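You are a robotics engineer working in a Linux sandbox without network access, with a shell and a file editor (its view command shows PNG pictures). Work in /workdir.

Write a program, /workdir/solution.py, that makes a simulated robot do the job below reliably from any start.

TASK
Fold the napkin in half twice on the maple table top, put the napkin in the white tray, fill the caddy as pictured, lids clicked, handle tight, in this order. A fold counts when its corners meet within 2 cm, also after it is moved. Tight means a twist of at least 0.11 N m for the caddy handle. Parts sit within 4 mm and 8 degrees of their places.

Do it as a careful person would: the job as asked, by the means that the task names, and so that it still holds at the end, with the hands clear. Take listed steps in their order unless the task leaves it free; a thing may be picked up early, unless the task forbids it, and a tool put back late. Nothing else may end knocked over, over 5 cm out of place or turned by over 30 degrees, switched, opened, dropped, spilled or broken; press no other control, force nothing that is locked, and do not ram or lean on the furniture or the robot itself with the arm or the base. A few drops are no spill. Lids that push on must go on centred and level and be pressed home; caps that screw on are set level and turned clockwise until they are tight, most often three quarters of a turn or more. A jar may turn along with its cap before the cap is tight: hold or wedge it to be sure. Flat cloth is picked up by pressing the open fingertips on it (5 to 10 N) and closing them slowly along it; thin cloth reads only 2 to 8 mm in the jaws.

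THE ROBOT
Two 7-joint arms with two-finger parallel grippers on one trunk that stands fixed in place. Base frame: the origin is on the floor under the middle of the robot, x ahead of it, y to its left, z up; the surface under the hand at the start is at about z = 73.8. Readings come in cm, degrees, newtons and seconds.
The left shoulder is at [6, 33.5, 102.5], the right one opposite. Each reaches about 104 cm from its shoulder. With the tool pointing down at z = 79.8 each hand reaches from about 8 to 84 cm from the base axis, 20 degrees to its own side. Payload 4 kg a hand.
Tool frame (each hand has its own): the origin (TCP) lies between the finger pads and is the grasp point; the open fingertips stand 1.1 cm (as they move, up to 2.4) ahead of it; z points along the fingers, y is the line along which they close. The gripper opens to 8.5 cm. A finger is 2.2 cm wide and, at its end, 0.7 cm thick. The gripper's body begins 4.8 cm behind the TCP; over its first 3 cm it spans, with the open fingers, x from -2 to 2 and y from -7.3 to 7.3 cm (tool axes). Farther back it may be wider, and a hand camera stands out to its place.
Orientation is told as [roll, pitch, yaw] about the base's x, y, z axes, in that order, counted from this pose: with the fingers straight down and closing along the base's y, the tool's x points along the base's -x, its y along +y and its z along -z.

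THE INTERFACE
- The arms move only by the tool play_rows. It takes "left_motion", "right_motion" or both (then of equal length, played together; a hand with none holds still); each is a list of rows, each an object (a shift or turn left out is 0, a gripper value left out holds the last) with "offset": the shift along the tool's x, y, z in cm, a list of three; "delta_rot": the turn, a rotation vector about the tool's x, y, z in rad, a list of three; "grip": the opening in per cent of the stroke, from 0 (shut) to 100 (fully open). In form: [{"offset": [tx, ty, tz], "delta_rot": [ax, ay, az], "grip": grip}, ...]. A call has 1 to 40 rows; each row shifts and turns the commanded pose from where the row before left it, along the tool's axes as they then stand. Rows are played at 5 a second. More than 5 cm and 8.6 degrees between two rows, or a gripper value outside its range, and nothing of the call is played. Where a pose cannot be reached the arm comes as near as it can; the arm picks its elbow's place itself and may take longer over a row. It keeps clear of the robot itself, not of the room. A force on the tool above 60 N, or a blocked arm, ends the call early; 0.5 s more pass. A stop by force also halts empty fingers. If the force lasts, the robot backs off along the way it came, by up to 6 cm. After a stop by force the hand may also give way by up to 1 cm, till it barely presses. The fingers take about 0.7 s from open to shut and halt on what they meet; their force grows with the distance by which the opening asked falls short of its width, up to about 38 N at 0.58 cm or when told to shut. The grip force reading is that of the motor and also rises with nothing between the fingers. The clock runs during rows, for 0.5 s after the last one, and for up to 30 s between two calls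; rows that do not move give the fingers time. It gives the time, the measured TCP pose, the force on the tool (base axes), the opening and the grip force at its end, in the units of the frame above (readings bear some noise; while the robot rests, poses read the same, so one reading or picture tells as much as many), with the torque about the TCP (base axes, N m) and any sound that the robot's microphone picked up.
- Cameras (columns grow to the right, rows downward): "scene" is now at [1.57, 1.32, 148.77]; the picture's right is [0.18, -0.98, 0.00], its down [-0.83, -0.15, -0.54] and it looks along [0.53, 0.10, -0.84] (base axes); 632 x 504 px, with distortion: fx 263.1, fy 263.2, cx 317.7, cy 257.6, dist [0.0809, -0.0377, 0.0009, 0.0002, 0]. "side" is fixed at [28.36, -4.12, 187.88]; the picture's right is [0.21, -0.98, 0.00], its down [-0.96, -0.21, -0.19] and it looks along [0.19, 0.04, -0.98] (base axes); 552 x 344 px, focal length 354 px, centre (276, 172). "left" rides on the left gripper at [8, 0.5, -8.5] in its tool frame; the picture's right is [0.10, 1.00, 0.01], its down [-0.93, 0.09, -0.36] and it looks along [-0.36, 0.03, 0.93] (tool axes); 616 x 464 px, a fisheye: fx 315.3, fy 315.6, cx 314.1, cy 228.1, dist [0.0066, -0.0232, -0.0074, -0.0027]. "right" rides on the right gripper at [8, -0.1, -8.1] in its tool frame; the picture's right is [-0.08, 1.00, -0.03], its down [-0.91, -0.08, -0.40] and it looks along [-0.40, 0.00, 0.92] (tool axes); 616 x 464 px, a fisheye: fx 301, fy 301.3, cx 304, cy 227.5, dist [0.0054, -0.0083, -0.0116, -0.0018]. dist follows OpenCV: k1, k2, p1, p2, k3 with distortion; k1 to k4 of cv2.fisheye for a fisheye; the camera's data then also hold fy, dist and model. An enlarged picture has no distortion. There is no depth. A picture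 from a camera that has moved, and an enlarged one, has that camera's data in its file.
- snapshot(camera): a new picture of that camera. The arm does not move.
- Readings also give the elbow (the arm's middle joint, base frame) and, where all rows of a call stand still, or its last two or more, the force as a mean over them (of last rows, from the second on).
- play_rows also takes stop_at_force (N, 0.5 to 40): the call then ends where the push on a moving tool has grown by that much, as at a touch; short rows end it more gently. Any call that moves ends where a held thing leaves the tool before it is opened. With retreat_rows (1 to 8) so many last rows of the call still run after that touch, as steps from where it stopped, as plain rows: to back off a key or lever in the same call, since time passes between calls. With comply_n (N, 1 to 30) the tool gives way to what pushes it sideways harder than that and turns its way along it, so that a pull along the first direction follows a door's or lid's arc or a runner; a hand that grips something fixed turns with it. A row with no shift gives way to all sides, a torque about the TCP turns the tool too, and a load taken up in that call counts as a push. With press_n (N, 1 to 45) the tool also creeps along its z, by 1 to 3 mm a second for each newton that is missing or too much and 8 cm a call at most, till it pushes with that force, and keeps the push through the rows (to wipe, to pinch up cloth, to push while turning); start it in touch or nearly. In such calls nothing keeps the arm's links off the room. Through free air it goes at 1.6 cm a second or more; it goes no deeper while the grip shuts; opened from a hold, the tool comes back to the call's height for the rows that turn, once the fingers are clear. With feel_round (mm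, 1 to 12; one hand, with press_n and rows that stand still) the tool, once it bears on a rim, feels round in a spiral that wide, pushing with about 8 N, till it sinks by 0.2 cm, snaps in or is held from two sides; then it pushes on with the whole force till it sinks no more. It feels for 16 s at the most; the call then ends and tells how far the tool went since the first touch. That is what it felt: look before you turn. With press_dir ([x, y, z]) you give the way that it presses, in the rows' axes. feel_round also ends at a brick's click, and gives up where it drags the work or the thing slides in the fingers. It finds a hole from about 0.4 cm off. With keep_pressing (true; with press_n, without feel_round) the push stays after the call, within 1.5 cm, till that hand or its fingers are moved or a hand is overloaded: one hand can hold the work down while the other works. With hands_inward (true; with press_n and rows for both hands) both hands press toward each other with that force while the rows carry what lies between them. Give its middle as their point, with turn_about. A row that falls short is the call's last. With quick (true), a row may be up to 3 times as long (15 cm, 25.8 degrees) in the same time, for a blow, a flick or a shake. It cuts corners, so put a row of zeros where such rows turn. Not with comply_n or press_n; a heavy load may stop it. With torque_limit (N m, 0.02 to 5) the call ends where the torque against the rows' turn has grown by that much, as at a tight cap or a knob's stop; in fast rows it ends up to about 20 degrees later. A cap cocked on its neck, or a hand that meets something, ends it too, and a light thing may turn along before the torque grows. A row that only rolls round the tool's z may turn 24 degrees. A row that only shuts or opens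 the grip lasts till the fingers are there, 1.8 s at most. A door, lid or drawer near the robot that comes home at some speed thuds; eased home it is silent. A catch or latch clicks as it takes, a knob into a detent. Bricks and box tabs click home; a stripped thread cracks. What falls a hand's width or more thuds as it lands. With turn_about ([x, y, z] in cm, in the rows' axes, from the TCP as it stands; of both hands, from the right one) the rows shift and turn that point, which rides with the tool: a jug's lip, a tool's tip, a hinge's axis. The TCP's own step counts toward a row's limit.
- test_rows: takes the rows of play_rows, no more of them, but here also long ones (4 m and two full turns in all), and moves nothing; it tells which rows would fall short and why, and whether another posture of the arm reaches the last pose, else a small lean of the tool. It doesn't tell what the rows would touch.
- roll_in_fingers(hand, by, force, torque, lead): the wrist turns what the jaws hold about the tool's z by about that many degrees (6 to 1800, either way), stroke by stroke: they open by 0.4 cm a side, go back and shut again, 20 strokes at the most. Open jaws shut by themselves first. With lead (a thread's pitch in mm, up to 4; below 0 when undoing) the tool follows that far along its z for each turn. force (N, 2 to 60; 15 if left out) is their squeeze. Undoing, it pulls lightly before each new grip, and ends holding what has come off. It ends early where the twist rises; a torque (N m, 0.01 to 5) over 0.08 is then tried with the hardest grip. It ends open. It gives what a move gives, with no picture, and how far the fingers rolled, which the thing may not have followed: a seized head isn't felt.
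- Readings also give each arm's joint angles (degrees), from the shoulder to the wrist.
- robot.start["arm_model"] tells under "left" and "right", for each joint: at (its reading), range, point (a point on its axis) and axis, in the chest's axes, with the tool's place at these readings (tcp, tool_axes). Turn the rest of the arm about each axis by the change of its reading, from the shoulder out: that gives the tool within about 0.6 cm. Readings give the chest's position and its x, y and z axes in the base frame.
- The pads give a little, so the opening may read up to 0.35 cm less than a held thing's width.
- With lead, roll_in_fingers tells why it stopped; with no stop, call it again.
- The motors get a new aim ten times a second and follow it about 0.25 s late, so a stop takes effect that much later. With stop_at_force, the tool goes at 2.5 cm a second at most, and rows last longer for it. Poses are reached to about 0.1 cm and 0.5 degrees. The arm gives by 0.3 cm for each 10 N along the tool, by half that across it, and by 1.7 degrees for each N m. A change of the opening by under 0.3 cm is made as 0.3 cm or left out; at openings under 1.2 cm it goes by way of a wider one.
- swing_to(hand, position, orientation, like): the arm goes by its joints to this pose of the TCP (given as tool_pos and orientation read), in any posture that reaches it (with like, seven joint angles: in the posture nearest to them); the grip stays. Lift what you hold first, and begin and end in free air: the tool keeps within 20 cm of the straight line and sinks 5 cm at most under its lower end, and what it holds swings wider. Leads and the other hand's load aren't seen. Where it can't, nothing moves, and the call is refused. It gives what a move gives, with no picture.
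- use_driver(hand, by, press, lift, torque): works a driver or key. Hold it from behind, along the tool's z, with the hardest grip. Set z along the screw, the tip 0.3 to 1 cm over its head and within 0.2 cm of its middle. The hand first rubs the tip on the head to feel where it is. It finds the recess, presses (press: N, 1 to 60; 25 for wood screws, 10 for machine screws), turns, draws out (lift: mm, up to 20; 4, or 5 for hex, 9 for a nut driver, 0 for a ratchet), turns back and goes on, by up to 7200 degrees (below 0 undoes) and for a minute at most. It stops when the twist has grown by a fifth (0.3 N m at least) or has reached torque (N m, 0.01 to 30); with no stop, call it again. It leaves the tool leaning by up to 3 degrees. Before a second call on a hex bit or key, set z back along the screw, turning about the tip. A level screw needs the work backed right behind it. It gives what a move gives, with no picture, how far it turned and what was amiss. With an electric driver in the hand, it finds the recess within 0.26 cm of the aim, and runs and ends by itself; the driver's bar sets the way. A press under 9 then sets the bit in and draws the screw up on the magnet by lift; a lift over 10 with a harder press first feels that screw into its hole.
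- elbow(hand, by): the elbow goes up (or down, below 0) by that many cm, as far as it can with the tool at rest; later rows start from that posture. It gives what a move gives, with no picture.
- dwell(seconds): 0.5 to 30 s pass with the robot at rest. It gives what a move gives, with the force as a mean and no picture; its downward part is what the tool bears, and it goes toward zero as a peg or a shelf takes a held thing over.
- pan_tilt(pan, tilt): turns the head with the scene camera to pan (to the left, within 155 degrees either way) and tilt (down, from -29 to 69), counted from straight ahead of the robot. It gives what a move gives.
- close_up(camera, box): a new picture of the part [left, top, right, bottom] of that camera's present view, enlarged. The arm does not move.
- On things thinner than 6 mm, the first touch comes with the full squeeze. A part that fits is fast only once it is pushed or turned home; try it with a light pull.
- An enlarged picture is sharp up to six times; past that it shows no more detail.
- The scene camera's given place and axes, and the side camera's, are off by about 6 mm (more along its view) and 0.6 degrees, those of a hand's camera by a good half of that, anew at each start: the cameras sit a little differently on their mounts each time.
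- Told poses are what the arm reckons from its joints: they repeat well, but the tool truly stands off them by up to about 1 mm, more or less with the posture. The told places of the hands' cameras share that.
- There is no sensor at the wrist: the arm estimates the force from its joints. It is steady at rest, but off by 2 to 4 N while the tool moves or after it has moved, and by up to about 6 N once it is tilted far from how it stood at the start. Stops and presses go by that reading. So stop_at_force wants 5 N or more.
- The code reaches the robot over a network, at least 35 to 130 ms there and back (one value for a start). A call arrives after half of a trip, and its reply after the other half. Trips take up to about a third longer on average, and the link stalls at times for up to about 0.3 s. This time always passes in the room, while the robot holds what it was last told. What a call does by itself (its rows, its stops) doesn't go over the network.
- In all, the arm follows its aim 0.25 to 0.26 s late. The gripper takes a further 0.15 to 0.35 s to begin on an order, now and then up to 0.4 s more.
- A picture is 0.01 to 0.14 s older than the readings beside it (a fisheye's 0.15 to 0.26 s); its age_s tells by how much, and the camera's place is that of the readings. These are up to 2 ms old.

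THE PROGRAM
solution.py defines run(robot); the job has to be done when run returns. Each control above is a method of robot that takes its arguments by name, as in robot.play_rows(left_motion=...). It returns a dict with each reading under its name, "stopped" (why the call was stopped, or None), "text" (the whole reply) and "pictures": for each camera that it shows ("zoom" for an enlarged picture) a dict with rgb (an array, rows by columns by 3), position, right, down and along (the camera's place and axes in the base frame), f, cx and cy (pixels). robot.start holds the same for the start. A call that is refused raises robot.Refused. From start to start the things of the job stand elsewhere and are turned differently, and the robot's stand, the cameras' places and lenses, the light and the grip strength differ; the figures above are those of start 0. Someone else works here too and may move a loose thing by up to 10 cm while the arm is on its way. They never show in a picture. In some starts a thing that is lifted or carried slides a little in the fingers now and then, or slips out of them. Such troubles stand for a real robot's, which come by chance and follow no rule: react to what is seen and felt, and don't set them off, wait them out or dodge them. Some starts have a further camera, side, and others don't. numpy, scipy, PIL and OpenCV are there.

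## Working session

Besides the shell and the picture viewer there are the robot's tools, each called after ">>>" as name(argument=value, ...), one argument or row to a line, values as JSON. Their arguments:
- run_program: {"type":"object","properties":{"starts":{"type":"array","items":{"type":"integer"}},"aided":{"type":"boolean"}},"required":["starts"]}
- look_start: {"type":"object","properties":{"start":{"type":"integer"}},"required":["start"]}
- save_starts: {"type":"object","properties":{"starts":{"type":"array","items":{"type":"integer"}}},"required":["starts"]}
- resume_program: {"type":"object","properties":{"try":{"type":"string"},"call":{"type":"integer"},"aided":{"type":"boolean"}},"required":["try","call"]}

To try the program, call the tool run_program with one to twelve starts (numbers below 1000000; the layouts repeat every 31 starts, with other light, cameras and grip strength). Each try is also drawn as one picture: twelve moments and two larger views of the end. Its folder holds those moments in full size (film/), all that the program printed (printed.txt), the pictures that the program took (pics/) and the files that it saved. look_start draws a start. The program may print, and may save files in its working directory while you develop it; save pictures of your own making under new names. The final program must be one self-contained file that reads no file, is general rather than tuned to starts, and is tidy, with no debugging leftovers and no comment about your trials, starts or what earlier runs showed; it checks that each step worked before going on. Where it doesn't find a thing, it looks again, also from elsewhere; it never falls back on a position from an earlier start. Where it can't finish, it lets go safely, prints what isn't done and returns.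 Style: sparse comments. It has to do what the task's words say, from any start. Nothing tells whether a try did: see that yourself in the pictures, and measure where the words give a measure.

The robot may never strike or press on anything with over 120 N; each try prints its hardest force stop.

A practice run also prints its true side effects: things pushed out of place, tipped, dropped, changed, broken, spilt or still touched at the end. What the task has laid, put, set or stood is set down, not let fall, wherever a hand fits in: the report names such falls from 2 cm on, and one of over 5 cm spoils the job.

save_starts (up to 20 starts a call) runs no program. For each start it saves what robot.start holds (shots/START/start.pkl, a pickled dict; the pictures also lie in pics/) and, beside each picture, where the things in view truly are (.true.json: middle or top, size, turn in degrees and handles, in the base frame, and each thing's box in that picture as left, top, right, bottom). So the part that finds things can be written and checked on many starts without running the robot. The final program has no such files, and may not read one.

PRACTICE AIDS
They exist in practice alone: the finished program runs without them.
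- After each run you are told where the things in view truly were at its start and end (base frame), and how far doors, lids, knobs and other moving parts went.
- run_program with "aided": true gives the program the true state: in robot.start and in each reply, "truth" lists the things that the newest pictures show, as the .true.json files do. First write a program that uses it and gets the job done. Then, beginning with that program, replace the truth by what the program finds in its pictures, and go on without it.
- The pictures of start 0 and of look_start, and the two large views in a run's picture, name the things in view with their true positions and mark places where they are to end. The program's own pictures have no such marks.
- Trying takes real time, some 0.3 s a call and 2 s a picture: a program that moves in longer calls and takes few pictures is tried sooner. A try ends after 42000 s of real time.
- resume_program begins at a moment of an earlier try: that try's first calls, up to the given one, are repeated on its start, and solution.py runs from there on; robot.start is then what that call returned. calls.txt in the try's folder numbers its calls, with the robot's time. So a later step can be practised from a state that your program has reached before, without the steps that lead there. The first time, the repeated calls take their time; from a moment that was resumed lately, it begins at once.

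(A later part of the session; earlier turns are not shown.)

```bash
cd /workdir && cat src/a_geom.py src/b_robot.py
```

```text
"""Fold the napkin twice, lay it in the tray, then assemble the sprinkle caddy."""
import collections
import copy
import itertools
import re

import cv2
import numpy as np
from scipy import ndimage, optimize
from scipy.spatial.transform import Rotation

UP = np.array([0., 0., 1.])
TOOL_DOWN = np.diag([-1., 1., -1.])


class Trouble(Exception):
    """A step did not work out."""


def norm(v):
    return float(np.linalg.norm(v))


def unit(v):
    return np.asarray(v, float) / max(norm(v), 1e-9)


def wrap(angle, period=360.):
    return (angle + period / 2) % period - period / 2


def heading(v):
    return float(np.degrees(np.arctan2(v[1], v[0])))


def way(angle):
    return np.array([np.cos(np.radians(angle)), np.sin(np.radians(angle))])


def spun(offset, yaw):
    return offset[0] * way(yaw) + offset[1] * way(yaw + 90)


def perp(v):
    return np.array([-v[1], v[0]])


def at(xy, z):
    return np.array([xy[0], xy[1], z], float)


def turn(axis, angle):
    return Rotation.from_rotvec(unit(axis) * np.radians(angle)).as_matrix()


def rotvec(R):
    return Rotation.from_matrix(R).as_rotvec()


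def angle_between(Ra, Rb):
    return float(np.degrees(norm(rotvec(Ra.T @ Rb))))


def tool(yaw, lean=(0., 0.)):
    """Tool axes: turned by yaw, then the fingers swung from straight down toward lean (degrees)."""
    swing = Rotation.from_rotvec(np.radians(lean) @ [[0, -1, 0], [1, 0, 0]])
    return (swing * Rotation.from_rotvec(np.multiply.outer(np.radians(yaw), UP))).as_matrix() @ TOOL_DOWN


def yaw_and_lean(R):
    lean = unit(R[:2, 2]) * np.degrees(np.arccos(np.clip(-R[2, 2], -1, 1)))
    upright = turn([lean[1], -lean[0], 0.], -norm(lean)) @ R
    return heading(-upright[:, 0]), lean


def tip_reach(gap):
    """How far the fingertips stand ahead of the TCP at this opening."""
    return float(np.interp(gap, [0, 2.1, 3.2, 4.2, 5.3, 6.4, 8.5], [2.35, 2.34, 2.28, 2.18, 1.98, 1.71, 1.05]))


class View:
    """A picture with its camera model."""

    def __init__(self, picture):
        self.rgb = np.ascontiguousarray(picture['rgb'])
        self.eye = np.array(picture['position'], float)
        u, _, vt = np.linalg.svd(np.array([picture['right'], picture['down'], picture['along']], float))
        self.axes = u @ vt
        self.focal = np.array([picture['f'], picture.get('fy', picture['f'])], float)
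        self.centre = np.array([picture['cx'], picture['cy']], float) - 0.5
        self.model = picture.get('model')
        self.dist = picture.get('dist')
        self.size = np.array(self.rgb.shape[1::-1])
        self.white = self.wood = 0j

    def remounted(self, error, frame):
        """The same picture from a camera shifted (cm) and turned (degrees) along the rows of frame."""
        view = copy.copy(self)
        view.eye = self.eye + error[:3] @ frame
        view.axes = self.axes @ Rotation.from_rotvec(np.radians(error[3:]) @ frame).as_matrix().T
        return view

    def _bend(self, theta):
        return theta * (1 + sum(k * theta ** (2 * i + 2) for i, k in enumerate(self.dist)))

    def project(self, points):
        c = (np.asarray(points, float) - self.eye) @ self.axes.T
        if self.model == 'fisheye':
            r = np.maximum(np.hypot(c[..., 0], c[..., 1]), 1e-9)
            theta = np.arctan2(r, c[..., 2])
            xy = c[..., :2] * (np.where(theta < 1.05, self._bend(theta), 9.) / r)[..., None]
        else:
            xy = c[..., :2] / np.maximum(c[..., 2:], 1e-3)
            if self.dist is not None:
                k1, k2, p1, p2, k3 = self.dist
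                x, y = xy[..., 0], xy[..., 1]
                r2 = np.minimum(x * x + y * y, 2.4)
                gain = 1 + k1 * r2 + k2 * r2 ** 2 + k3 * r2 ** 3
                xy = np.stack([x * gain + 2 * p1 * x * y + p2 * (r2 + 2 * x * x),
                               y * gain + p1 * (r2 + 2 * y * y) + 2 * p2 * x * y], -1)
        return xy * self.focal + self.centre

    def rays(self, pixels):
        xy = (np.asarray(pixels, float) - self.centre) / self.focal
        if self.model == 'fisheye':
            r = np.maximum(np.linalg.norm(xy, axis=-1, keepdims=True), 1e-9)
            table = np.linspace(0, 1.15, 300)
            xy = xy / r * np.tan(np.interp(r, self._bend(table), table))
        elif self.dist is not None:
            xy = cv2.undistortPoints(xy.reshape(-1, 1, 2), np.eye(3), np.array(self.dist, float)).reshape(xy.shape)
        d = np.concatenate([xy, np.ones_like(xy[..., :1])], -1) @ self.axes
        return d / np.linalg.norm(d, axis=-1, keepdims=True)

    def on_plane(self, pixels, z):
        d = self.rays(pixels)
        return self.eye[:2] + d[..., :2] * (z - self.eye[2]) / np.minimum(d[..., 2:], -1e-3)

    def sees(self, points, margin=0):
        px = self.project(points)
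        return np.all((px >= margin) & (px <= self.size - 1 - margin), axis=-1)

    def sample(self, points):
        """The picture's values at an array of points; zero outside the picture."""
        px = np.clip(self.project(points), -9, 9999).astype(np.float32)
        flat = px.ndim == 2
        px = px[None] if flat else px
        values = cv2.remap(self.rgb, px[..., 0], px[..., 1], cv2.INTER_LINEAR)
        return values[0] if flat else values


class Plan:
    """A square raster of the table seen from above: columns run along x, rows along y."""

    def __init__(self, middle, half, cell):
        self.cell = cell
        self.n = int(round(2 * half / cell)) + 1
        self.origin = np.asarray(middle, float)[:2] - half
        steps = np.arange(self.n) * cell
        self.xy = np.stack(np.meshgrid(steps, steps), -1) + self.origin

    def points(self, z):
        return np.dstack([self.xy, np.broadcast_to(z, self.xy.shape[:2])])

    def to_xy(self, cells):
        return np.asarray(cells, float) * self.cell + self.origin

    def to_cells(self, xy):
        return (np.asarray(xy, float)[..., :2] - self.origin) / self.cell

    def read(self, raster, xy, outside=0.):
        cells = self.to_cells(xy)
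        flat = cells.reshape(-1, 2)
        values = ndimage.map_coordinates(np.asarray(raster, np.float32), flat.T[::-1], order=1, cval=outside)
        return values.reshape(cells.shape[:-1])

    def disc(self, radius):
        k = 2 * max(1, int(round(radius / self.cell))) + 1
        return cv2.getStructuringElement(cv2.MORPH_ELLIPSE, (k, k))


STROKE = 8.5
WRIST = 30.95
STRETCH = 72.


class Arm:
    """Readings and kinematics of one arm."""

    def __init__(self, bot, name, model):
        self.bot, self.name = bot, name
        self.side = 1 if name == 'left' else -1
        pivots = np.array(model['point']) + bot.state['chest position']
        self.shoulder = at(pivots[0], pivots[1][2])

    def reading(self, key):
        return np.array(self.bot.state[f'{self.name}_{key}'], float)

    pos = property(lambda self: self.reading('tool_pos'))
    joints = property(lambda self: self.reading('joint angles'))
    force = property(lambda self: self.reading('force'))
    gap = property(lambda self: float(self.reading('finger_gap')))
    tip = property(lambda self: self.pos + self.axes[:, 2] * tip_reach(self.gap))
    other = property(lambda self: self.bot.right if self.side > 0 else self.bot.left)

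    @property
    def axes(self):
        return Rotation.from_euler('xyz', self.reading('orientation'), degrees=True).as_matrix() @ TOOL_DOWN

    def stretch(self, pos, R):
        return norm(pos - WRIST * R[:, 2] - self.shoulder)

    def bearing(self, pos, R=TOOL_DOWN):
        return heading(at(pos, 0) - WRIST * R[:, 2] - self.shoulder)

    def roll_of(self, pos, R):
        """The wrist's roll at a pose, roughly; its stops lie near +-175 degrees."""
        return wrap(yaw_and_lean(R)[0] - self.bearing(pos, R) - self.side * 174)

    def strain(self, pos, axes, yaws):
        """How awkward each of many poses is for the arm."""
        wrists = pos - WRIST * axes[..., 2] - self.shoulder
        stretch = np.linalg.norm(wrists, axis=-1)
        roll = np.abs(wrap(yaws - np.degrees(np.arctan2(wrists[..., 1], wrists[..., 0])) - self.side * 174))
        return (5 * np.maximum(0, stretch - 70) + 60 * np.maximum(0, stretch - STRETCH)
                + 8 * np.maximum(0, 32 - stretch) + 2 * np.maximum(0, roll - 130) + 0.03 * roll)

    def within_reach(self, pos, R):
        """The nearest pose on the same level that the arm reaches."""
        wrist = pos - WRIST * R[:, 2] - self.shoulder
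        far = norm(wrist[:2])
        return pos - at(unit(wrist[:2]) * max(0., far - np.sqrt(STRETCH ** 2 - wrist[2] ** 2)), 0)

    def path(self, pos, R=None, start=None, speed=4.5, rows=None):
        """Poses on a straight line, the wrist rolling the way round that its stops allow."""
        p0, R0 = start or (self.pos, self.axes)
        pos, R = np.asarray(pos, float), R0 if R is None else R
        (yaw0, lean0), (yaw1, lean1) = yaw_and_lean(R0), yaw_and_lean(R)
        roll0 = self.roll_of(p0, R0)
        if angle_between(R0, self.axes) < 20:
            roll0 += 360 * round((-self.side * self.joints[6] - roll0) / 360)
        swung = wrap(self.bearing(pos, R) - self.bearing(p0, R0))
        sweep = wrap(yaw1 - yaw0)
        roll1 = roll0 + sweep - swung
        if abs(roll1) > 180 and abs(sweep) > 2:
            sweep -= 360 * np.sign(roll1)
        swing = norm(lean1 - lean0)
        least = int(np.ceil(max(1, norm(pos - p0) / speed, np.hypot(abs(sweep) + 0.4 * swing, swing) / 8)))
        n = max(least, rows or 0)
        return [(p0 + (pos - p0) * s, tool(yaw0 + sweep * s, lean0 + (lean1 - lean0) * s))
                for s in np.arange(1, n + 1) / n]

    def rows(self, poses, gaps=None):
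        p0, R0 = self.pos, self.axes
        rows = []
        for i, (p, R) in enumerate(poses):
            rows.append({'offset': (R0.T @ (p - p0)).tolist(), 'delta_rot': rotvec(R0.T @ R).tolist()})
            if gaps is not None:
                rows[-1]['grip'] = float(np.clip(100 * np.broadcast_to(gaps, len(poses))[i] / STROKE, 0, 100))
            p0, R0 = p, R
        return rows

    def play(self, rows, **options):
        return self.bot.play({self: rows}, **options)

    def move(self, pos, R=None, gap=None, speed=4.5, settle=0, **options):
        poses = self.path(pos, R, speed=speed)
        return self.play(self.rows(poses + poses[-1:] * settle, gap), **options)

    def shift(self, by, **options):
        return self.move(self.pos + by, **options)

    def grip(self, gap):
        return self.play([{'grip': float(np.clip(100 * gap / STROKE, 0, 100))}])

    def swing(self, pos, R, **options):
        angles = Rotation.from_matrix(R @ TOOL_DOWN).as_euler('xyz', degrees=True)
        return self.bot.call('swing_to', hand=self.name, position=np.asarray(pos, float).tolist(),
                             orientation=angles.tolist(), **options)


class Bot:
    """The robot's controls with its latest readings."""

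    def __init__(self, robot):
        self.robot = robot
        self.state = dict(robot.start)
        self.left, self.right = self.arms = [Arm(self, n, robot.start['arm_model'][n]) for n in ('left', 'right')]
        self.views = {name: View(p) for name, p in robot.start['pictures'].items()}
        self.mounts = {a.name: (a.axes.T @ (self.views[a.name].eye - a.pos), self.views[a.name].axes @ a.axes)
                       for a in self.arms}
        self.errors = {camera: np.zeros(6) for camera in self.views}
        self.whites = {camera: 0j for camera in self.views}
        self.wood = 0j
        self.clicks = 0

    def call(self, control, **arguments):
        reply = getattr(self.robot, control)(**arguments)
        self.state.update(reply)
        self.clicks += bool(re.search(r'heard.*(snap|click)', reply.get('text') or ''))
        return reply

    def play(self, motions, **options):
        """Play rows of one or both arms; gives why they were stopped, or None."""
        count = max(len(rows) for rows in motions.values())
        for first in range(0, count, 40):
            parts = {f'{arm.name}_motion': (rows + [{}] * (count - len(rows)))[first:first + 40]
                     for arm, rows in motions.items()}
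            stopped = self.call('play_rows', **parts, **options)['stopped']
            if stopped:
                return stopped
        return None

    def move_both(self, goals, speed=4.5, gap=None, **options):
        n = max(len(arm.path(*goal, speed=speed)) for arm, goal in goals.items())
        return self.play({arm: arm.rows(arm.path(*goal, rows=n), gap) for arm, goal in goals.items()}, **options)

    def wait(self, seconds):
        self.call('dwell', seconds=seconds)

    def look(self, camera):
        self.views[camera] = View(self.call('snapshot', camera=camera)['pictures'][camera])
        return self.corrected(camera, self.views[camera])

    def corrected(self, camera, view):
        view = view.remounted(self.errors[camera], self.lens(camera).axes)
        view.white, view.wood = self.whites[camera], self.wood
        return view

    def lens(self, camera):
        """The camera's present geometry as told, without taking a picture."""
        view = copy.copy(self.views[camera])
        if camera in self.mounts:
            arm = getattr(self, camera)
            view.eye, view.axes = arm.pos + arm.axes @ self.mounts[camera][0], self.mounts[camera][1] @ arm.axes.T
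        return view

    def enlarge(self, camera, middle, share):
        size = self.views[camera].size
        half = size * share / 2
        middle = np.clip(middle, half, size - half)
        box = [int(round(v)) for v in (*(middle - half), *(middle + half))]
        return self.corrected(camera, View(self.call('close_up', camera=camera, box=box)['pictures']['zoom']))

    def zoom(self, camera, point, radius):
        lens = self.lens(camera)
        offset = np.asarray(point) - lens.eye
        depth = norm(offset) if camera in self.mounts else (offset @ lens.axes[2]) ** 2 / norm(offset)
        share = np.clip(2 * lens.focal[0] * np.arctan(radius / depth) / lens.size[1], 1 / 6, 0.9)
        return self.enlarge(camera, lens.project(point), share)

    def panorama(self):
        whole, share = self.look('scene'), 0.27
        middles = np.array(list(itertools.product((-1.5, -0.5, 0.5, 1.5), (0.5, -0.5)))) * 0.88 * share * whole.size
        return stitch(whole, [self.enlarge('scene', whole.centre + middle, share) for middle in middles])
```

```bash
cd /workdir && cat src/e_site.py src/h_cloth.py
```

```text
ROUGH_TABLE_HEIGHT = 74.
HANDLE, UPRIGHT = ('handle', 'wooden'), ('knob', 'wooden')
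RADII = {'handle': HANDLE_RADIUS, 'knob': HANDLE_RADIUS, 'shaker': SHAKER_RADIUS, 'lid': LID_RADIUS}
HEIGHTS = {'handle': 2 * HANDLE_RADIUS, 'knob': HANDLE_LENGTH, 'shaker': SHAKER_HEIGHT, 'lid': LID_HEIGHT}
FINDERS = {'shaker': find_shakers, 'lid': find_lids}

Stance = collections.namedtuple('Stance', 'cost pos axes')


def hand_balls(gap):
    """The hand as balls in the tool frame: x, y, z and radius."""
    reach, pad = tip_reach(gap), gap / 2
    finger = [(x, pad + 0.4 + 0.1 * z, reach - z, 0.45) for x in (-0.7, 0.7) for z in (0.45, 1.3, 2.2)]
    finger += [(0, pad + 0.8, reach - 3.4, 1.1), (0, pad + 1.5, reach - 5.2, 1.6), (0, 3.2 + pad / 2, -6.3, 2.)]
    half = np.array(finger + [(0, 1.6, -6.6, 2.)])
    body = [(0, 0, -12, 4.3), (0, 0, -18, 4.8), (0, 0, -24, 4.8), (0, 0, -30, 5.5), (-4.8, 0, -12.5, 2.2)]
    camera = [(8.6, 0, -9.7, 2.2), (6, 0, -12, 1.5), (5.5, 0, -18, 4.2)]
    return np.vstack([half, half * [1, -1, 1, 1], body, camera])


def part_posts(kind, xy, yaw):
    steps = (-3.4, 0, 3.4) if kind == 'handle' else (0,)
    return [(*(xy + s * way(yaw)), RADII[kind] + 0.3 * bool(s), HEIGHTS[kind]) for s in steps]


def tilted(yaws, tilts):
    """All these yaws with all these leans about the line along which the fingers close."""
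    yaws, tilts = (np.ravel(v).astype(float) for v in np.meshgrid(yaws, tilts))
    return yaws, (way(yaws) * tilts).T


class Site:
    """What stands where on the table, and how the hands get about between it."""

    def __init__(self, bot):
        self.bot = bot
        self.ahead = bot.state['head pan, tilt'][0]
        self.table = self.caddy = self.tray = self.cloth = self.scene = self.arm = self.stood_at = None
        self.heap = []
        self.parts = {}
        self.fitted = {}

    def level(self, height):
        return self.table.z + height

    def well(self, colour):
        return self.caddy.xy + spun(WELLS[colour], self.caddy.yaw)

    def in_tray(self, xy, margin):
        return np.abs((xy - self.tray.xy) @ way(self.tray.yaw + np.array([0, 90]))).max(-1) < TRAY_HALF + margin

    def posts(self, skip=()):
        """Everything on the table as upright cylinders: x, y, radius and height."""
        posts = [post for name, part in self.parts.items() if name not in skip
                 for post in part_posts(name[0], part.xy, part.yaw)]
        posts += [(*(self.caddy.xy if name == HANDLE else self.well(name[1])), RADII[name[0]], top)
                  for name, top in self.fitted.items() if name not in skip]
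        if 'caddy' not in skip:
            posts += [(*(self.caddy.xy + spun(offset, self.caddy.yaw)), 1.7, CADDY_HEIGHT)
                      for offset in itertools.product(np.linspace(-5.1, 5.1, 5), repeat=2)]
        if 'tray' not in skip:
            rim = Outline.square(TRAY_HALF - 0.6, 0.3, 14).placed(self.tray.xy, self.tray.yaw)
            posts += [(p.real, p.imag, 0.8, TRAY_HEIGHT) for p in rim.points]
        if 'napkin' not in skip:
            posts += self.heap
        return np.array(posts)

    def room(self, centres, radii, skip=()):
        """The distance from each ball to the nearest thing on the table."""
        heights = centres[..., 2] - self.table.z
        room = np.full(heights.shape, 30.)
        posts = self.posts(skip)
        flat = centres.reshape(-1, 3)[:, :2]
        posts = posts[np.all((posts[:, :2] > flat.min(0) - 10) & (posts[:, :2] < flat.max(0) + 10), axis=1)]
        for x, y, radius, top in posts:
            aside, above = np.hypot(centres[..., 0] - x, centres[..., 1] - y) - radius, heights - top
            room = np.minimum(room, np.hypot(np.maximum(aside, 0), np.maximum(above, 0))
                              + np.minimum(np.maximum(aside, above), 0))
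        for foot, yaw in self.table.boards:
            behind, across = ((centres[..., :2] - foot) @ way(yaw + a) for a in (0, 90))
            beyond = np.array([(BOARD_SLOPE * heights - behind - 0.5) * 0.89, behind - BOARD_FOOT,
                               np.abs(across) - BOARD_HALF - 0.5, heights - BOARD_HEIGHT])
            room = np.minimum(room, np.linalg.norm(np.maximum(beyond, 0), axis=0) + np.minimum(beyond.max(0), 0))
        return room - radii

    def clearance(self, pos, axes, gap, skip=(), load=()):
        """The room that the hand and its load have at each of many poses."""
        balls = np.vstack([hand_balls(gap), *load])
        centres = pos[:, None] + np.einsum('nij,mj->nmi', axes, balls[:, :3])
        over_table = np.where(balls[:, 2] < -4, centres[..., 2] - balls[:, 3] - self.table.z, 30)
        return np.minimum(self.room(centres, balls[:, 3], skip), over_table).min(1)

    def stances(self, arm, point, depth, yaws, leans, gap, skip=()):
        """Poses that have the point this deep along the fingers, each with a cost for strain and lack of room."""
        axes = tool(yaws, leans)
        pos = point - axes[..., 2] * depth
        room = self.clearance(pos, axes, gap, skip)
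        cost = (arm.strain(pos, axes, yaws) + 0.6 * np.linalg.norm(leans, axis=1)
                + 80 * np.maximum(0, 0.5 - room) + 5 * np.maximum(0, 2 - room))
        return [Stance(*stance) for stance in zip(cost, pos, axes)]

    def stance(self, *arguments, **options):
        return min(self.stances(*arguments, **options), key=lambda stance: stance.cost)

    def route(self, arm, pos, R, gap=None, skip=(), load=()):
        """Poses that lead up, across and down to a pose, no higher than the things between demand."""
        widest = max(arm.gap, gap or 0)
        for z in min(arm.pos[2], pos[2]) + np.arange(0, 42, 1.5):
            first = arm.within_reach(at(arm.pos, max(z, arm.pos[2])), arm.axes)
            last = arm.within_reach(at(pos, max(z, pos[2])), R)
            across = arm.path(last, R, start=(first, arm.axes), speed=1.5)
            room = self.clearance(*map(np.array, zip(*across)), widest, skip, load)
            if room.min() > 1:
                break
        poses = arm.path(first) if norm(first - arm.pos) > 0.1 else []
        poses += poses[-1:] + arm.path(last, R, start=(first, arm.axes), speed=3.5 if len(load) else 4.5)
        return poses + (poses[-1:] + arm.path(pos, R, start=poses[-1]) if norm(last - pos) > 0.1 else [])

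    def travel(self, arm, pos, R, gap=None, skip=(), load=()):
        for _ in range(2):
            poses = self.route(arm, pos, R, gap, skip, load)
            stopped = arm.play(arm.rows(poses + poses[-1:] * 2, gap))
            if stopped and len(load):
                raise Trouble(stopped)
            if norm(arm.pos - pos) < 0.8 and angle_between(arm.axes, R) < 2.5:
                return
            blocked = norm(arm.force) > 9
            self.unwind(arm, pos, R)
            if blocked:
                break
        raise Trouble(f'the {arm.name} hand does not reach its place')

    def unwind(self, arm, pos, R):
        """Take up a fresh posture high above a pose."""
        arm.move(arm.within_reach(at(arm.pos, max(arm.pos[2], self.level(30))), arm.axes))
        try:
            arm.swing(arm.within_reach(at(pos, max(pos[2], self.level(34))), R), R)
        except self.bot.robot.Refused:
            pass

    def parking(self, arm):
        bearing = arm.side * 38 + self.ahead * (1.5 if arm.side * self.ahead > 0 else 0.5)
        return at(arm.shoulder[:2] + 35 * way(bearing), ROUGH_TABLE_HEIGHT + 33), tool(bearing + 180)

    def park(self, *arms):
        """Take the hands out of the head camera's view."""
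        motions = {}
        for arm in arms or self.bot.arms:
            pos, R = self.parking(arm)
            if norm(arm.pos - pos) > 2:
                motions[arm] = arm.rows(self.route(arm, pos, R) if self.tray else arm.path(pos, R))
        if motions:
            self.bot.play(motions)

    def explore(self):
        """Find the table, the caddy and the tray, turning the head where they are not in view."""
        straight = self.ahead
        for pan in (0, -30, 30, -60, 60):
            self.ahead = straight + pan
            self.park()
            self.bot.call('pan_tilt', pan=self.ahead, tilt=53)
            self.scene = view = self.bot.panorama()
            self.bot.whites['scene'] = view.white = white_of(view.rgb)
            self.table = Table(view, ROUGH_TABLE_HEIGHT)
            self.bot.wood = view.wood = self.table.wood
            if self.take_stock():
                self.arm = min(self.bot.arms, key=lambda arm: norm(self.caddy.xy - arm.shoulder[:2]) + 8 * arm.side)
                return
        raise Trouble('the caddy and the tray are not to be seen')

    def survey(self):
        self.park()
        self.scene = self.bot.panorama()
        self.take_stock()

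    def take_stock(self):
        view, table = self.scene, self.table
        caddy = find_caddy(view, table.spot(28, 35), 42, self.level(CADDY_HEIGHT), table.in_view) or self.caddy
        tray = find_tray(view, table.spot(28, 70), 48, self.level(TRAY_HEIGHT), table.in_view) or self.tray
        if not (caddy and tray):
            return False
        self.caddy, self.tray, self.parts = caddy, tray, {}
        self.add_sightings(view, table.spot(28, table.local(caddy.xy)[1] + 10), 42)
        self.cloth = Cloth(self, view, table.spot(24, table.local(tray.xy)[1] - 18), 44)
        self.heap = self.cloth.posts()
        return True

    def add_sightings(self, view, middle, half):
        """Note the parts in a picture that are not yet known."""
        def wanted(*names):
            return not any(name in self.parts or name in self.fitted for name in names)

        for kind, find in FINDERS.items():
            seen = by_colour(find(view, middle, half, self.level(HEIGHTS[kind]), self.unclaimed))
            self.parts.update({(kind, colour): part for colour, part in seen.items() if wanted((kind, colour))})
        if wanted(HANDLE, UPRIGHT):
            seen = {HANDLE: find_handle(view, middle, half, self.level(HANDLE_RADIUS), self.unclaimed)}
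            if self.stood_at is not None:
                seen[UPRIGHT] = find_upright_handle(view, self.stood_at, 12, self.level(HANDLE_LENGTH))
            name = max(seen, key=lambda name: seen[name].score if seen[name] else 0)
            if seen[name]:
                self.parts[name] = seen[name]

    def unclaimed(self, view, xy, z):
        """Which places on a level are in view and do not show a thing that is known already."""
        free = self.table.in_view(view, xy, z)
        claims = [(self.caddy.xy, CADDY_HALF, CADDY_HEIGHT), (self.tray.xy, TRAY_HALF, TRAY_HEIGHT)]
        claims += [(part.xy, 1.7, height) for name, part in self.parts.items() if name != HANDLE
                   for height in np.arange(HEIGHTS[name[0]], 0, -1.4)]
        claims += [(self.well(name[1]), 1.7, height) for name, top in self.fitted.items() if name != HANDLE
                   for height in (top, top - 2)]
        for middle, radius, height in claims:
            seen_at = view.eye[:2] + (middle - view.eye[:2]) * (view.eye[2] - z) / (view.eye[2] - self.level(height))
            free &= np.linalg.norm(xy - seen_at, axis=-1) > radius
        return free & (self.table.local(xy)[..., 1] < self.table.local(self.tray.xy)[1] + 5)

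    def bareness(self, spots, radius):
        """The share of bare wood round each spot."""
        photo = Photo(self.scene, self.caddy.xy, 45, self.table.z, 0.25)
        return photo.read(photo.mean(np.abs(photo.tint - self.table.wood) < 0.16, radius), spots)

    def feel_table(self):
        """Find the table's height by touching a bare spot beside the caddy."""
        arm, table = self.arm, self.table
        spots = Plan(self.caddy.xy, 30, 1.5).xy
        bare = self.bareness(spots, 4.5)
        room = np.minimum(self.room(np.dstack([spots, np.full(bare.shape, table.z)]), 0.), table.local(spots).min(2))
        worth = (60 * bare + 3 * np.minimum(room, 7) - 0.1 * np.linalg.norm(spots - table.spot(16, 36), axis=2)
                 - np.maximum(0, np.abs(np.linalg.norm(spots - arm.shoulder[:2], axis=2) - 50) - 16))
        spot = spots[np.unravel_index(worth.argmax(), worth.shape)]
        _, pos, R = self.stance(arm, at(spot, table.z), tip_reach(0), *tilted(range(0, 360, 15), [0]), 0)
        self.travel(arm, pos + 9 * UP, R, 0)
        arm.move(pos + 4 * UP, R)
        if not arm.move(pos - 4 * UP, R, speed=0.4, stop_at_force=6):
            raise Trouble('the table top was not felt')
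        table.z = arm.tip[2]
        arm.shift(5 * UP)

    def landmarks(self, view):
        """Where a picture shows the rings and the round parts."""
        marks = {}
        caddy = find_caddy(view, self.caddy.xy, 12, self.level(CADDY_HEIGHT), within(self.caddy.xy, 3))
        for colour in WELLS if caddy else ():
            marks['ring', colour] = snap(view, RING, caddy.xy + spun(WELLS[colour], caddy.yaw), 0,
                                         self.level(CADDY_HEIGHT), 0.2, turns=False)
        for name, part in self.parts.items():
            top = self.level(HEIGHTS[name[0]])
            if name != HANDLE and view.sees(at(part.xy, top), 40):
                for seen in FINDERS[name[0]](view, part.xy, 6, top, within(part.xy, 2.5))[:1]:
                    marks[name] = seen[:3]
        return {name: view.project(at(xy, self.level(HEIGHTS.get(name[0], CADDY_HEIGHT))))
                for name, (xy, _, share) in marks.items() if share > 0.7}

    def calibrate(self):
        """Look at the caddy from several sides and find how the cameras truly sit on their mounts."""
        arm, bot = self.arm, self.bot
        crowd = np.mean([self.caddy.xy] + [part.xy for part in self.parts.values()], axis=0)
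        shots = [(0, self.scene, self.landmarks(self.scene))]
        for roll, height, share in ((-100, 20, 0.6), (-40, 11, 0.), (20, 22, 1.), (100, 13, 0.2)):
            point = at(self.caddy.xy + share * (crowd - self.caddy.xy), self.level(height))
            outward = arm.bearing(point)
            yaws, tilts = np.meshgrid(outward + 180 + roll + np.array([-15, 0, 15]), np.arange(0, 31, 5))
            _, pos, R = self.stance(arm, point, 0, yaws.ravel(), np.outer(tilts, way(outward)), STROKE)
            self.travel(arm, pos, R, STROKE)
            view = bot.look(arm.name)
            if len(shots) == 1:
                bot.whites[arm.name] = view.white = self.cast_of(view)
            shots.append((1, view, self.landmarks(view)))
        errors = adjust_mounts(shots, self.caddy, self.parts, self.table.z)
        bot.errors['scene'], bot.errors[arm.name] = errors
        self.scene = self.scene.remounted(errors[0], self.scene.axes)
        self.table = Table(self.scene, self.table.z)
        self.take_stock()

    def cast_of(self, view):
        """A camera's colour cast, from how it shows the bare wood."""
        photo = Photo(self.scene, view.eye, 14, self.table.z, 0.5)
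        rgb = view.sample(photo.points(self.table.z))
        shades = tint(rgb[(np.abs(photo.tint - self.table.wood) < 0.1) & (rgb.max(2) < 250) & (rgb.max(2) > 70)])
        return np.median(shades.real) + 1j * np.median(shades.imag) - self.table.wood if len(shades) else 0j


def within(middle, radius):
    return lambda view, xy, z: np.linalg.norm(xy - middle[:2], axis=-1) < radius


def adjust_mounts(shots, caddy, parts, table):
    """The mounting errors of the head's and the hand's camera that make all pictures agree."""
    names = [name for name in parts if name != HANDLE]

    def misses(guess):
        places = {('ring', colour): at(guess[12:14] + spun(well, guess[14]), table + CADDY_HEIGHT)
                  for colour, well in WELLS.items()}
        places.update({name: at(xy, table + HEIGHTS[name[0]]) for name, xy in zip(names, guess[15:].reshape(-1, 2))})
        result = [guess[:12] / np.repeat([0.7, 0.6, 0.4, 0.35], 3)]
        for camera, view, marks in shots:
            view = view.remounted(guess[6 * camera:6 * camera + 6], view.axes)
            result += [(view.project(places[name]) - pixel) / 0.6 for name, pixel in marks.items()]
        return np.concatenate(result)

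    guess = np.concatenate([np.zeros(12), caddy.xy, [caddy.yaw]] + [parts[name].xy for name in names])
    for loss in ('soft_l1', 'cauchy'):
        guess = optimize.least_squares(misses, guess, loss=loss, f_scale=2.5).x
    log('calib', guess[:12], 'rms', np.sqrt(np.mean(misses(guess)[12:] ** 2)) * 0.6, [len(s[2]) for s in shots])  # DEV
    return guess[:6], guess[6:12]


NAPKIN, CHECK, HEM = 32., 1.165, 0.855

Corner = collections.namedtuple('Corner', 'xy yaw score plain runs')


def standard(values):
    values = values - values.mean(-1, keepdims=True)
    return values / (np.linalg.norm(values, axis=-1, keepdims=True) + 1e-9)


class Cloth(Photo):
    """The checked napkin as a picture shows it."""

    def __init__(self, site, view, middle, half):
        table = site.table
        super().__init__(view, middle, half, site.level(0.2), 0.15)
        self.blue = -self.tint.real - self.tint.imag
        open_top = table.in_view(view, self.xy, table.z) & ~self.covered(view, table.z, site.posts(['napkin', 'tray']))
        open_top &= self.rgb.max(2) > 25
        checks = open_top & (self.blue > 0.2) & (hue_gap(self.tint, 'blue') < 35)
        checks = self.reshaped(self.reshaped(checks, cv2.MORPH_OPEN, 0.15), cv2.MORPH_CLOSE, 1.1)
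        near = ndimage.distance_transform_edt(~self.largest(checks)) * self.cell
        bare = ~self.covered(view, table.z, site.posts(['napkin'])) & ~site.in_tray(self.xy, 0.)
        pale = table.woodiness(self.tint) < 0.5
        self.mask = self.largest(self.reshaped(open_top & pale & (near <= 1.9 * bare), cv2.MORPH_OPEN, 0.3))
        self.spots = self.xy[self.mask]
        self.area = len(self.spots) * self.cell ** 2

    def reshaped(self, mask, operation, radius):
        return cv2.morphologyEx(mask.astype(np.uint8), operation, self.disc(radius)) > 0

    @staticmethod
    def largest(mask):
        labels, count = ndimage.label(mask)
        return labels == 1 + np.argmax(np.bincount(labels.ravel(), minlength=2)[1:])

    def covered(self, view, z, posts):
        """The cells that these posts hide."""
        mask = np.zeros((self.n, self.n), np.uint8)
        for *xy, radius, top in posts:
            ends = self.to_cells([xy, view.eye[:2] + (xy - view.eye[:2]) * (view.eye[2] - z) / (view.eye[2] - z - top)])
            cv2.line(mask, *np.round(ends).astype(int).tolist(), 1, int(2 * radius / self.cell) + 2)
        return mask > 0

    def pick(self, raster, places):
        cells = (places - complex(*self.origin)) / self.cell + (0.5 + 0.5j)
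        return raster[cells.imag.astype(int).clip(0, self.n - 1), cells.real.astype(int).clip(0, self.n - 1)]

    def corners(self):
        """The napkin's own corners that lie flat and free. Their edges run along yaw and yaw + 90 degrees."""
        steps = HEM + (np.arange(-2, 9) + 0.5) * CHECK / 3
        patch = np.add.outer(steps, 1j * steps).ravel()
        patch = patch[np.abs(patch) < 4.3]
        around = np.r_[steps - 0.5j, 1j * steps - 0.5]
        first, second = ((-1) ** ((part(patch) - HEM) // CHECK) for part in (np.real, np.imag))
        patterns = standard(np.array([first + second, first - second]))
        share = self.mean(self.mask, 2.5)
        rim = self.reshaped(self.mask, cv2.MORPH_DILATE, 0.7) & (share > 0.14) & (share < 0.33)
        places, yaws = self.xy[rim] @ [1, 1j], np.arange(0, 360, 4)
        scores = np.zeros((self.n, self.n))
        kinds = np.zeros((self.n, self.n), int)
        trials = []
        for spin in np.exp(1j * np.radians(yaws)):
            inner, outer = (np.add.outer(places, offsets * spin) for offsets in (patch, around))
            shape = self.pick(self.mask, inner).mean(1) ** 2 * (1 - self.pick(self.mask, outer).mean(1))
            trials += list(np.abs(patterns @ standard(self.pick(self.blue, inner)).T) * shape)
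        scores[rim], kinds[rim] = np.max(trials, 0), np.argmax(trials, 0)
        found = []
        for xy, cell, score in self.peaks(scores, 0.7, 4, 3.):
            yaw = yaws[kinds[cell] // 2]
            found.append(Corner(xy, yaw, score, kinds[cell] % 2 == 0, (self.run(xy, yaw, 1), self.run(xy, yaw + 90, -1))))
        return found

    def run(self, xy, yaw, side):
        """Points a centimetre apart along an edge, as far as it stays smooth; the cloth lies on the given side."""
        line, ahead = [xy, xy + way(yaw), xy + 2 * way(yaw)], way(yaw)
        offsets = np.linspace(-0.9, 0.9, 13)
        while len(line) <= NAPKIN:
            inward = side * perp(ahead)
            filled = self.read(self.mask, line[-1] + ahead + np.outer(offsets, inward))
            if filled[:3].mean() > 0.3 or filled[-3:].mean() < 0.7:
                break
            line.append(line[-1] + ahead + inward * 1.95 * (0.5 - filled.mean()))
            ahead = unit(line[-1] - line[max(0, len(line) - 5)])
        return np.array(line)

    def locate(self, corner, goal):
        """Count checks from a corner to a point of the cloth: its place, and how clear the checks were on the way."""
        axes = way(corner.yaw + np.array([0, 90])).T
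        steps = np.linspace(-2, 2, 17) * CHECK
        window = np.stack(np.meshgrid(steps, steps), -1).reshape(-1, 2)
        weights = np.outer(np.hanning(17), np.hanning(17)).ravel() / 64
        place = corner.xy + goal @ axes
        for _ in range(4):
            spots = np.linspace(corner.xy + 2.5 * axes.sum(0), place, 40)[:, None] + window
            blue = self.read(self.blue, spots)
            blue -= (blue @ weights)[:, None]
            blue /= np.sqrt(blue ** 2 @ weights + 1e-6)[:, None]
            carrier = 1j * np.exp(-1j * np.pi * ((spots - corner.xy) @ axes.T - HEM) / CHECK)
            waves = np.einsum('nm,nmk->nk', blue * weights, carrier)
            slip = np.unwrap(np.angle(waves * np.sign(waves[0].real)), axis=0)[-1] * CHECK / np.pi
            place = corner.xy + (goal - slip) @ axes
        return place, np.abs(waves).min() / 0.45

    def box(self):
        """The smallest rectangle round the cloth: middle, the long side's yaw, length and width."""
        middle, sides, yaw = cv2.minAreaRect(self.spots.astype(np.float32))
        return np.array(middle), yaw + 90 * (sides[1] > sides[0]), max(sides), min(sides)

    def posts(self):
        """The heap as upright cylinders, highest in its middle."""
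        depth = (ndimage.distance_transform_edt(self.mask) * self.cell)[::8, ::8]
        keep = (depth > 0.5) & ((depth < 2) | (np.indices(depth.shape) % 2 == 0).all(0))
        return [(*xy, min(d, 2.), min(1 + d, 4.5)) for xy, d in zip(self.xy[::8, ::8][keep], depth[keep])]
```

```bash
cd /workdir && cat dev/devlib.py dev/mk.sh dev/t3.py dev/t5.py dev/t6.py dev/br.sh dev/last.py dev/off.py; cat dev/queue.json
```

```text
# ---- dev helpers ----
import time, pickle, os, re
_LOG = open('log.txt', 'w', buffering=1)
np.set_printoptions(precision=2, suppress=True, linewidth=200)
def log(*a): _LOG.write(' '.join(map(str,a))+'\n')
def print(*a): log('PRINT',*a)
class Spy:
    def __init__(s, robot):
        s._r = robot; s.Refused = robot.Refused; s.n = 0; s.t0 = time.time(); s.truth = {}
        s.resumed = None
        s.start = robot.start
        if 'arm_model' not in robot.start or robot.start.get('time_s', 1) > 0:
            k = int(re.search(r'start(\d+)', os.getcwd()).group(1))
            s.start = pickle.load(open(f'/workdir/dev/starts/{k}.pkl', 'rb')); s.resumed = robot.start
        else:
            k = int(re.search(r'start(\d+)', os.getcwd()).group(1))
            pickle.dump(dict(robot.start), open(f'/workdir/dev/starts/{k}.pkl', 'wb'))
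        s.k = k
        for t in (s.start.get('truth') or []) + (robot.start.get('truth') or []): s.truth[t['name']] = t
    def __getattr__(s, name):
        def f(**kw):
            t = time.time(); s.n += 1
            try: o = getattr(s._r, name)(**kw)
            except s.Refused as e:
                log(f'  #{s.n} {name} REFUSED {e}'); raise
            for th in o.get('truth') or []: s.truth[th['name']] = th
            hs = [h for h in ('left', 'right') if h + '_motion' in kw or kw.get('hand') == h]
            ex = ' '.join(f"{h[0].upper()} {o[h+'_tool_pos']} {o[h+'_orientation']} F{o[h+'_force']} g{o[h+'_finger_gap']} j{[round(x) for x in o[h+'_joint angles']]}" for h in hs if h + '_tool_pos' in o)
            opt = {k: v for k, v in kw.items() if 'motion' not in k and k not in ('hand', 'position', 'orientation', 'like')}
            log(f"  #{s.n} {name} {opt or ''} r{time.time()-t:.1f} t{o.get('time_s','')} {ex} {(o.get('stopped') or '')[:150]}")
            return o
        return f
def dev_bot(robot):
    global SPY
    SPY = Spy(robot); bot = Bot(SPY)
    if SPY.resumed is not None:
        bot.state.update(SPY.resumed)
        if 'left_tool_pos' not in SPY.resumed: bot.wait(0.5)
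        bot.look('scene')
    return bot
def nap(tag=''):
    n = SPY.truth.get('napkin')
    if n: log('NAP', tag, n['own_corners'], 'open', n['lies_open'], 'top', n['top_z'], {k: v for k, v in n.items() if k not in ('own_corners', 'lies_open', 'top_z', 'box', 'name', 'corners')})
    return n and np.array(n['own_corners'])

def checkpoint(site,tag):
    """state for resume_program"""
    b=site.bot; plain=lambda s:s and tuple(s)
    d=dict(errors=b.errors,whites=b.whites,wood=b.wood,table=dict(site.table.__dict__),caddy=plain(site.caddy),tray=plain(site.tray),parts={n:tuple(p) for n,p in site.parts.items()},
           fitted=site.fitted,ahead=site.ahead,arm=site.arm.name,heap=site.heap,n=SPY.n)
    pickle.dump(d,open(f'state_{tag}.pkl','wb'))
def restore(site,path):
    d=pickle.load(open(path,'rb')); b=site.bot
    b.errors,b.whites,b.wood=d['errors'],d['whites'],d['wood']; site.table=Table.__new__(Table); site.table.__dict__.update(d['table'])
    site.caddy,site.tray=Sighting(*d['caddy']),Sighting(*d['tray']); site.parts={n:Sighting(*p) for n,p in d['parts'].items()}
    site.fitted,site.ahead,site.arm,site.heap=d['fitted'],d['ahead'],getattr(b,d['arm']),d['heap']; SPY.n+=d['n']
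def check(site):
    T=SPY.truth
    nm=lambda n:'caddy handle' if n[1]=='wooden' else n[1]+(' sprinkle shaker' if n[0]=='shaker' else ' shaker lid')
    if T: log('CHECK z %.2f'%(site.table.z-T['maple table top']['top'][2]),len(site.parts),np.array([norm(p.xy-T[nm(n)]['centre'][:2]) for n,p in site.parts.items() if nm(n) in T]))
def guarded(f):
    def run(robot):
        try: f(dev_bot(robot))
        except Exception:
            import traceback; log(traceback.format_exc())
    return run
SHOTS=[0]
def snapshot(site):
    """table-aligned top view with mask outline and corners"""
    tb,c=site.table,site.cloth; k=0.14
    S,Tt=np.meshgrid(np.arange(42,-4,-k),np.arange(90,20,-k),indexing='ij')
    xy=tb.corner+S[...,None]*tb.inward+Tt[...,None]*tb.leftward
    im=site.scene.sample(np.dstack([xy,np.full(S.shape,tb.z+.2)])).copy()
    m=c.read(c.mask,xy)>0.5; im[m&~ndimage.binary_erosion(m)]=(0,255,0)
    px=lambda p:tuple(int(v) for v in ((np.array([42,90])-tb.local(p))/k)[::-1])
    for q in c.corners(): cv2.circle(im,px(q.xy),7,(255,0,0),1)
    n=SPY.truth.get('napkin')
    if n:
        cs=np.array(n['own_corners'])
        for i,p in enumerate(cs): cv2.putText(im,str(i),px(p),0,0.45,(255,255,0),1)
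        D=np.linalg.norm(cs[:,None]-cs,axis=2)
        log('NAP',SHOTS[0],'call',SPY.n,' '.join('%.1f,%.1f,%.1f'%(*tb.local(p),p[2]-tb.z) for p in cs),'open',n['lies_open'],'near',np.sort(D,1)[:,1].round(1),'spread %.1f'%D.max(),'box %.1f %.1f'%c.box()[2:])
    cv2.imwrite(f'pics/9{SHOTS[0]:02d}.png',im[:,:,::-1]); checkpoint(site,SHOTS[0]); SHOTS[0]+=1
def resumed(bot,run,tag):
    site=Site(bot); restore(site,f'/workdir/runs/{run}/state_{tag}.pkl'); site.survey(); SHOTS[0]=10*(tag//10+1)
    return site,Folder(Picker(site))
def hanging(site,tag='HANG',arms=None):
    if not SPY.truth: return
    b=site.bot; tb=site.table; m=np.mean([a.tip for a in arms or b.arms],0); keep(b.zoom('scene',m-7*UP,16))
    log(tag,' '.join('%.1f,%.1f,%.1f'%(*(tb.local(p)-tb.local(m)),p[2]-m[2]) for p in np.array(SPY.truth['napkin']['own_corners'])))

import json
P={}
def params(**d):
    q=json.load(open('/workdir/dev/queue.json')); P.update(d)
    if q: P.update(q[0]); log('PARAMS',q[0]); json.dump(q[1:],open('/workdir/dev/queue.json','w'))
KEPT=[0]
def keep(view,flip=False):
    cv2.imwrite(f'pics/k{KEPT[0]:02d}.png',view.rgb[::-1,::-1,::-1] if flip else view.rgb[:,:,::-1]); KEPT[0]+=1
def lag(site):
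    if not P.get('lag'): return
    b=site.bot; b.wait(0.5); c=np.array(SPY.truth['napkin']['own_corners']); log(' lag',np.linalg.norm(c-b.right.tip,axis=1).round(1),b.left.gap,b.right.gap)
#!/bin/bash
# mk.sh exp.py : library + dev helpers + experiment -> solution.py
cd /workdir; cat src/*.py dev/devlib.py "$@" > solution.py; python3 -m py_compile solution.py
@guarded
def run(bot):
    site=Site(bot)
    site.explore(); site.feel_table(); site.calibrate(); check(site); snapshot(site)
    F=Folder(Picker(site)); log('lane',F.lane())
    F.fold(F.spread()); F.fold(F.second_crease())
@guarded
def run(bot):
    params(tm='perp',bite=3.2,tf=9,tg=5,th=5,off=6,g2=8,f2=10,until=0.33,rise=0.6,lag=1)
    site,F=resumed(bot,'035_start0',20)
    F.fold(F.second_crease())
    F.into_tray()
@guarded
def run(bot):
    params(off=6,g2=8,f2=10,until=0.33,rise=1.3,lag=1,lean=0,dy=0,yaw=0)
    site,F=resumed(bot,'035_start0',20); tb=site.table; L,A=bot.arms; D=F.draper
    plan=F.second_crease()
    if P['lean'] or P['yaw'] or P['dy']:
        for arm,lean in ((A,P['lean']),(L,P['lean']-38)):
            R=tool(yaw_and_lean(plan.stances[arm].axes)[0]+P['yaw']*(arm is A),lean*way(tb.yaw))
            plan.stances[arm]=Stance(0,at(plan.pinches[arm].xy+P['dy']*tb.leftward,tb.z+1.1*abs(np.sin(np.radians(lean))))-tip_reach(P['g2'])*R[:,2],R)
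    D.take(plan)
    D.carry(dict(height=4),speed=1); D.carry(dict(height=16.5))
    D.carry(dict(yaw=tb.yaw,xy=tb.spot(-5,F.lane())))
    D.stretch(D.station.span+2.5); hanging(site); keep(bot.zoom('right',A.tip,5),True)
#!/bin/bash
# br.sh n [width]: non-call lines of the n newest runs
cd /workdir; for d in $(ls runs | tail -$1); do echo "== $d"; grep -v '^  #\|^    \s*[~^]\|^  File\|^Traceback\|^    [a-zA-Z]' runs/$d/log.txt | cut -c1-${2:-200}; done
# last.py cols width n [runs back]: montage of pictures saved by keep() and snapshot() in the newest runs
import sys,os
ds=sorted(os.listdir('/workdir/runs'))[-int(sys.argv[3]):]
os.system(f'python3 /workdir/dev/pv.py {sys.argv[1]} {sys.argv[2]} '+' '.join(d+':'+(sys.argv[4] if len(sys.argv)>4 else 'k,9') for d in ds))
# offline helpers
import sys,json,glob,os,pickle,cv2,numpy as np
sys.path.insert(0,'/workdir/dev')
from truth import truth
np.set_printoptions(precision=2,suppress=True,linewidth=200)
for f in sorted(glob.glob('/workdir/src/*.py')): exec(open(f).read())
def load(p):
    p=p[:-4] if p.endswith('.png') else p
    d=json.load(open(p+'.json')); d['rgb']=cv2.imread(p+'.png')[:,:,::-1]; return View(d)
def save(im,name='m'): cv2.imwrite(f'/workdir/pics/{name}.png',np.ascontiguousarray(im[:,:,::-1]) if im.ndim==3 else im)
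def tile(ims,cols):
    ims=list(ims)
    while len(ims)%cols: ims.append(ims[0]*0)
    return np.vstack([np.hstack(ims[i:i+cols]) for i in range(0,len(ims),cols)])
def show(view,xy,half,z,outlines=(),n=300):
    P=Plan(xy,half,2*half/(n-1)); im=view.sample(P.points(z)).copy()
    for o in outlines:
        for p in o.points:
            c=np.round(P.to_cells([p.real,p.imag])).astype(int)
            if 0<=c[0]<P.n and 0<=c[1]<P.n: im[c[1],c[0]]=(0,255,0)
    return np.ascontiguousarray(im.transpose(1,0,2)[::-1,::-1])
ok=lambda view,xy,z: np.ones(xy.shape[:-1],bool)
[]
```

```bash
cd /workdir; for r in 044 047 048 053; do echo == $r; grep -v '^  #' runs/${r}_start0/log.txt | cut -c1-170; done; grep NAP runs/035_start0/log.txt | cut -c1-170
```

```text
== 044
(8, 0, 0, 2, 2) -0.0/-0.0 0.0/0.0 q-0.0 | 0.7/0.7 1.1/1.1 q-0.0 | 1.7/1.7 2.2/2.1 q-0.2 | 2.7/2.7 3.2/3.1 q-0.1 | 3.2/3.0 3.9/3.3 q-0.1 | 3.9/3.8 4.1/3.3 q-0.0 gap 0.32
   back [ 1.28  0.37 -0.05  1.1 ] 408.0
(18, 0, 0, 2, 2) -0.0/-0.0 0.1/0.0 q-0.1 | 0.3/0.3 0.8/0.7 q0.1 | 1.2/1.3 1.8/1.8 q0.0 | 2.4/2.4 2.8/2.7 q0.2 | 2.6/2.6 3.4/3.0 q0.1 | 2.6/2.6 3.6/3.1 q0.2 gap 1.25
   back [-0.3   0.1  -0.01 -0.2 ] 435.1
(18, 0, 30, 2, 2) -0.0/-0.0 0.0/0.0 q0.0 | 0.5/0.4 0.9/0.7 q-0.0 | 1.4/1.3 2.1/1.8 q-0.0 | 2.6/2.6 2.6/2.3 q-0.2 | 3.4/3.4 3.3/3.2 q-0.4 | 4.5/4.3 3.7/3.7 q-0.2 gap 0.81
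   back [0.34 0.05 0.17 0.06] 473.8
(8, 0, 30, 2, 2) -0.0/-0.0 0.0/0.1 q0.1 | 0.3/0.4 0.9/0.8 q0.2 | 0.9/0.9 2.1/2.1 q0.1 | 1.9/2.0 2.9/2.9 q0.3 | 3.3/3.3 3.7/3.6 q0.3 | 3.9/4.0 4.7/4.4 q0.1 gap 0.49
   back [-0.11  0.34  0.13  0.08] 506.8
(18, 0, 0, 0.3, 2) -0.0/-0.0 0.1/0.1 q0.1 | 0.4/0.4 1.1/1.1 q0.1 | 1.2/1.2 2.0/2.0 q0.0 | 2.3/2.2 3.4/3.3 q-0.0 | 3.1/3.0 3.9/3.7 q0.1 | 3.2/3.1 4.0/3.9 q0.2 gap 0.75
   back [0.65 0.24 0.36 0.65] 543.7
(18, 0, 0, 2, 6) -0.0/-0.0 0.0/0.0 q-0.1 | 0.4/0.4 0.6/0.6 q-0.3 | 1.1/1.1 1.3/1.3 q0.1 | 2.4/2.4 3.2/3.1 q-0.2 | 3.1/3.1 3.9/3.6 q-0.0 | 3.2/3.2 4.2/3.7 q-0.1 gap 1.16
   back [-0.3   0.29 -0.05 -0.2 ] 574.8
(3, 0, 0, 2, 2) -0.0/-0.0 0.0/0.0 q-0.0 | 0.6/0.5 0.6/0.5 q-0.0 | 1.8/1.7 1.7/1.6 q0.2 | 2.9/2.8 2.5/2.2 q0.2 | 3.6/3.4 3.4/3.1 q0.2 | 3.6/3.4 3.5/3.1 q0.2 gap 1.13
   back [2.58 0.83 1.28 2.38] 607.4
NAP 30 call 352 0.2,55.5,0.1 2.8,30.0,0.4 2.8,29.2,0.8 0.3,55.5,0.0 open 0.46 near [0.1 0.9 0.9 0.1] spread 26.5 box 31.8 18.2
== 047
 lag [13.5 13.3 13.8 13.4] 2.49 2.44
 lag [12.9 12.7 13.5 13.1] 0.52 0.29
pinched 46 [('left', 0.52), ('right', 0.29)]
stretched 11.1 -> 11.5 pull 1.3 2
HANG -0.8,-8.8,-12.5 0.9,-7.8,-12.8 0.9,-7.1,-14.4 0.0,-8.4,-13.0
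NAP 30 call 244 6.2,34.4,0.1 6.6,35.2,0.0 4.8,36.1,0.0 6.1,34.6,0.0 open 0.27 near [0.2 0.7 2.  0.2] spread 2.2 box 18.2 17.2
 lag [19.  18.5 19.2 19.2] 2.96 1.48
 lag [18.6 18.3 19.  18.7] 2.96 0.2
pinched 0 [('right', 0.2)]
NAP 31 call 267 23.9,64.4,0.7 23.8,64.9,0.4 22.3,64.1,0.4 23.5,64.4,0.6 open 0.27 near [0.4 0.5 1.3 0.4] spread 1.7 box 17.3 16.7
== 048
PARAMS {'rise': 1.3}
 lag [13.4 13.4 14.5 14.1] 2.49 2.64
 lag [13.3 13.  14.3 14.2] 0.29 0.32
pinched 46 [('left', 0.29), ('right', 0.32)]
 lag [13.3 13.2 14.9 15.1] 0.29 0.32
 lag [13.3 13.2 15.  15.1] 0.29 0.32
stretched 11.0 -> 11.1 pull 0.7 1
 lag [13.2 13.3 14.9 15.1] 0.29 0.32
HANG -0.5,-8.4,-12.9 0.3,-7.6,-13.1 0.9,-6.6,-14.8 -0.1,-6.6,-15.0
== 053
PARAMS {'rise': 0.6, 'g2': 8, 'until': 0.3, 'in_l': 1.5, 'in_r': 0.2}
crease [18.24 43.44] [ 3.84 43.61]
 lag [13.4 13.1 13.9 13.6] 2.29 2.29
 lag [12.7 12.7 13.6 13.7] 0.43 0.32
pinched 39 [('left', 0.43), ('right', 0.32)]
stretched 13.9 -> 14.4 pull 0.8 2
HANG -0.7,-7.3,-12.9 0.4,-7.0,-12.7 0.7,-6.0,-14.6 -0.3,-5.8,-14.8
NAP 20 call 206 4.3,59.7,0.1 4.1,27.8,0.7 4.2,27.4,0.8 4.1,59.4,0.0 open 0.5 near [0.4 0.4 0.4 0.4] spread 32.3 box 32.6 17.0
NAP 21 call 230 6.2,34.3,0.2 6.4,35.5,0.0 4.7,35.7,0.0 6.0,34.4,0.2 open 0.26 near [0.2 1.2 1.7 0.2] spread 2.0 box 18.2 17.5
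```

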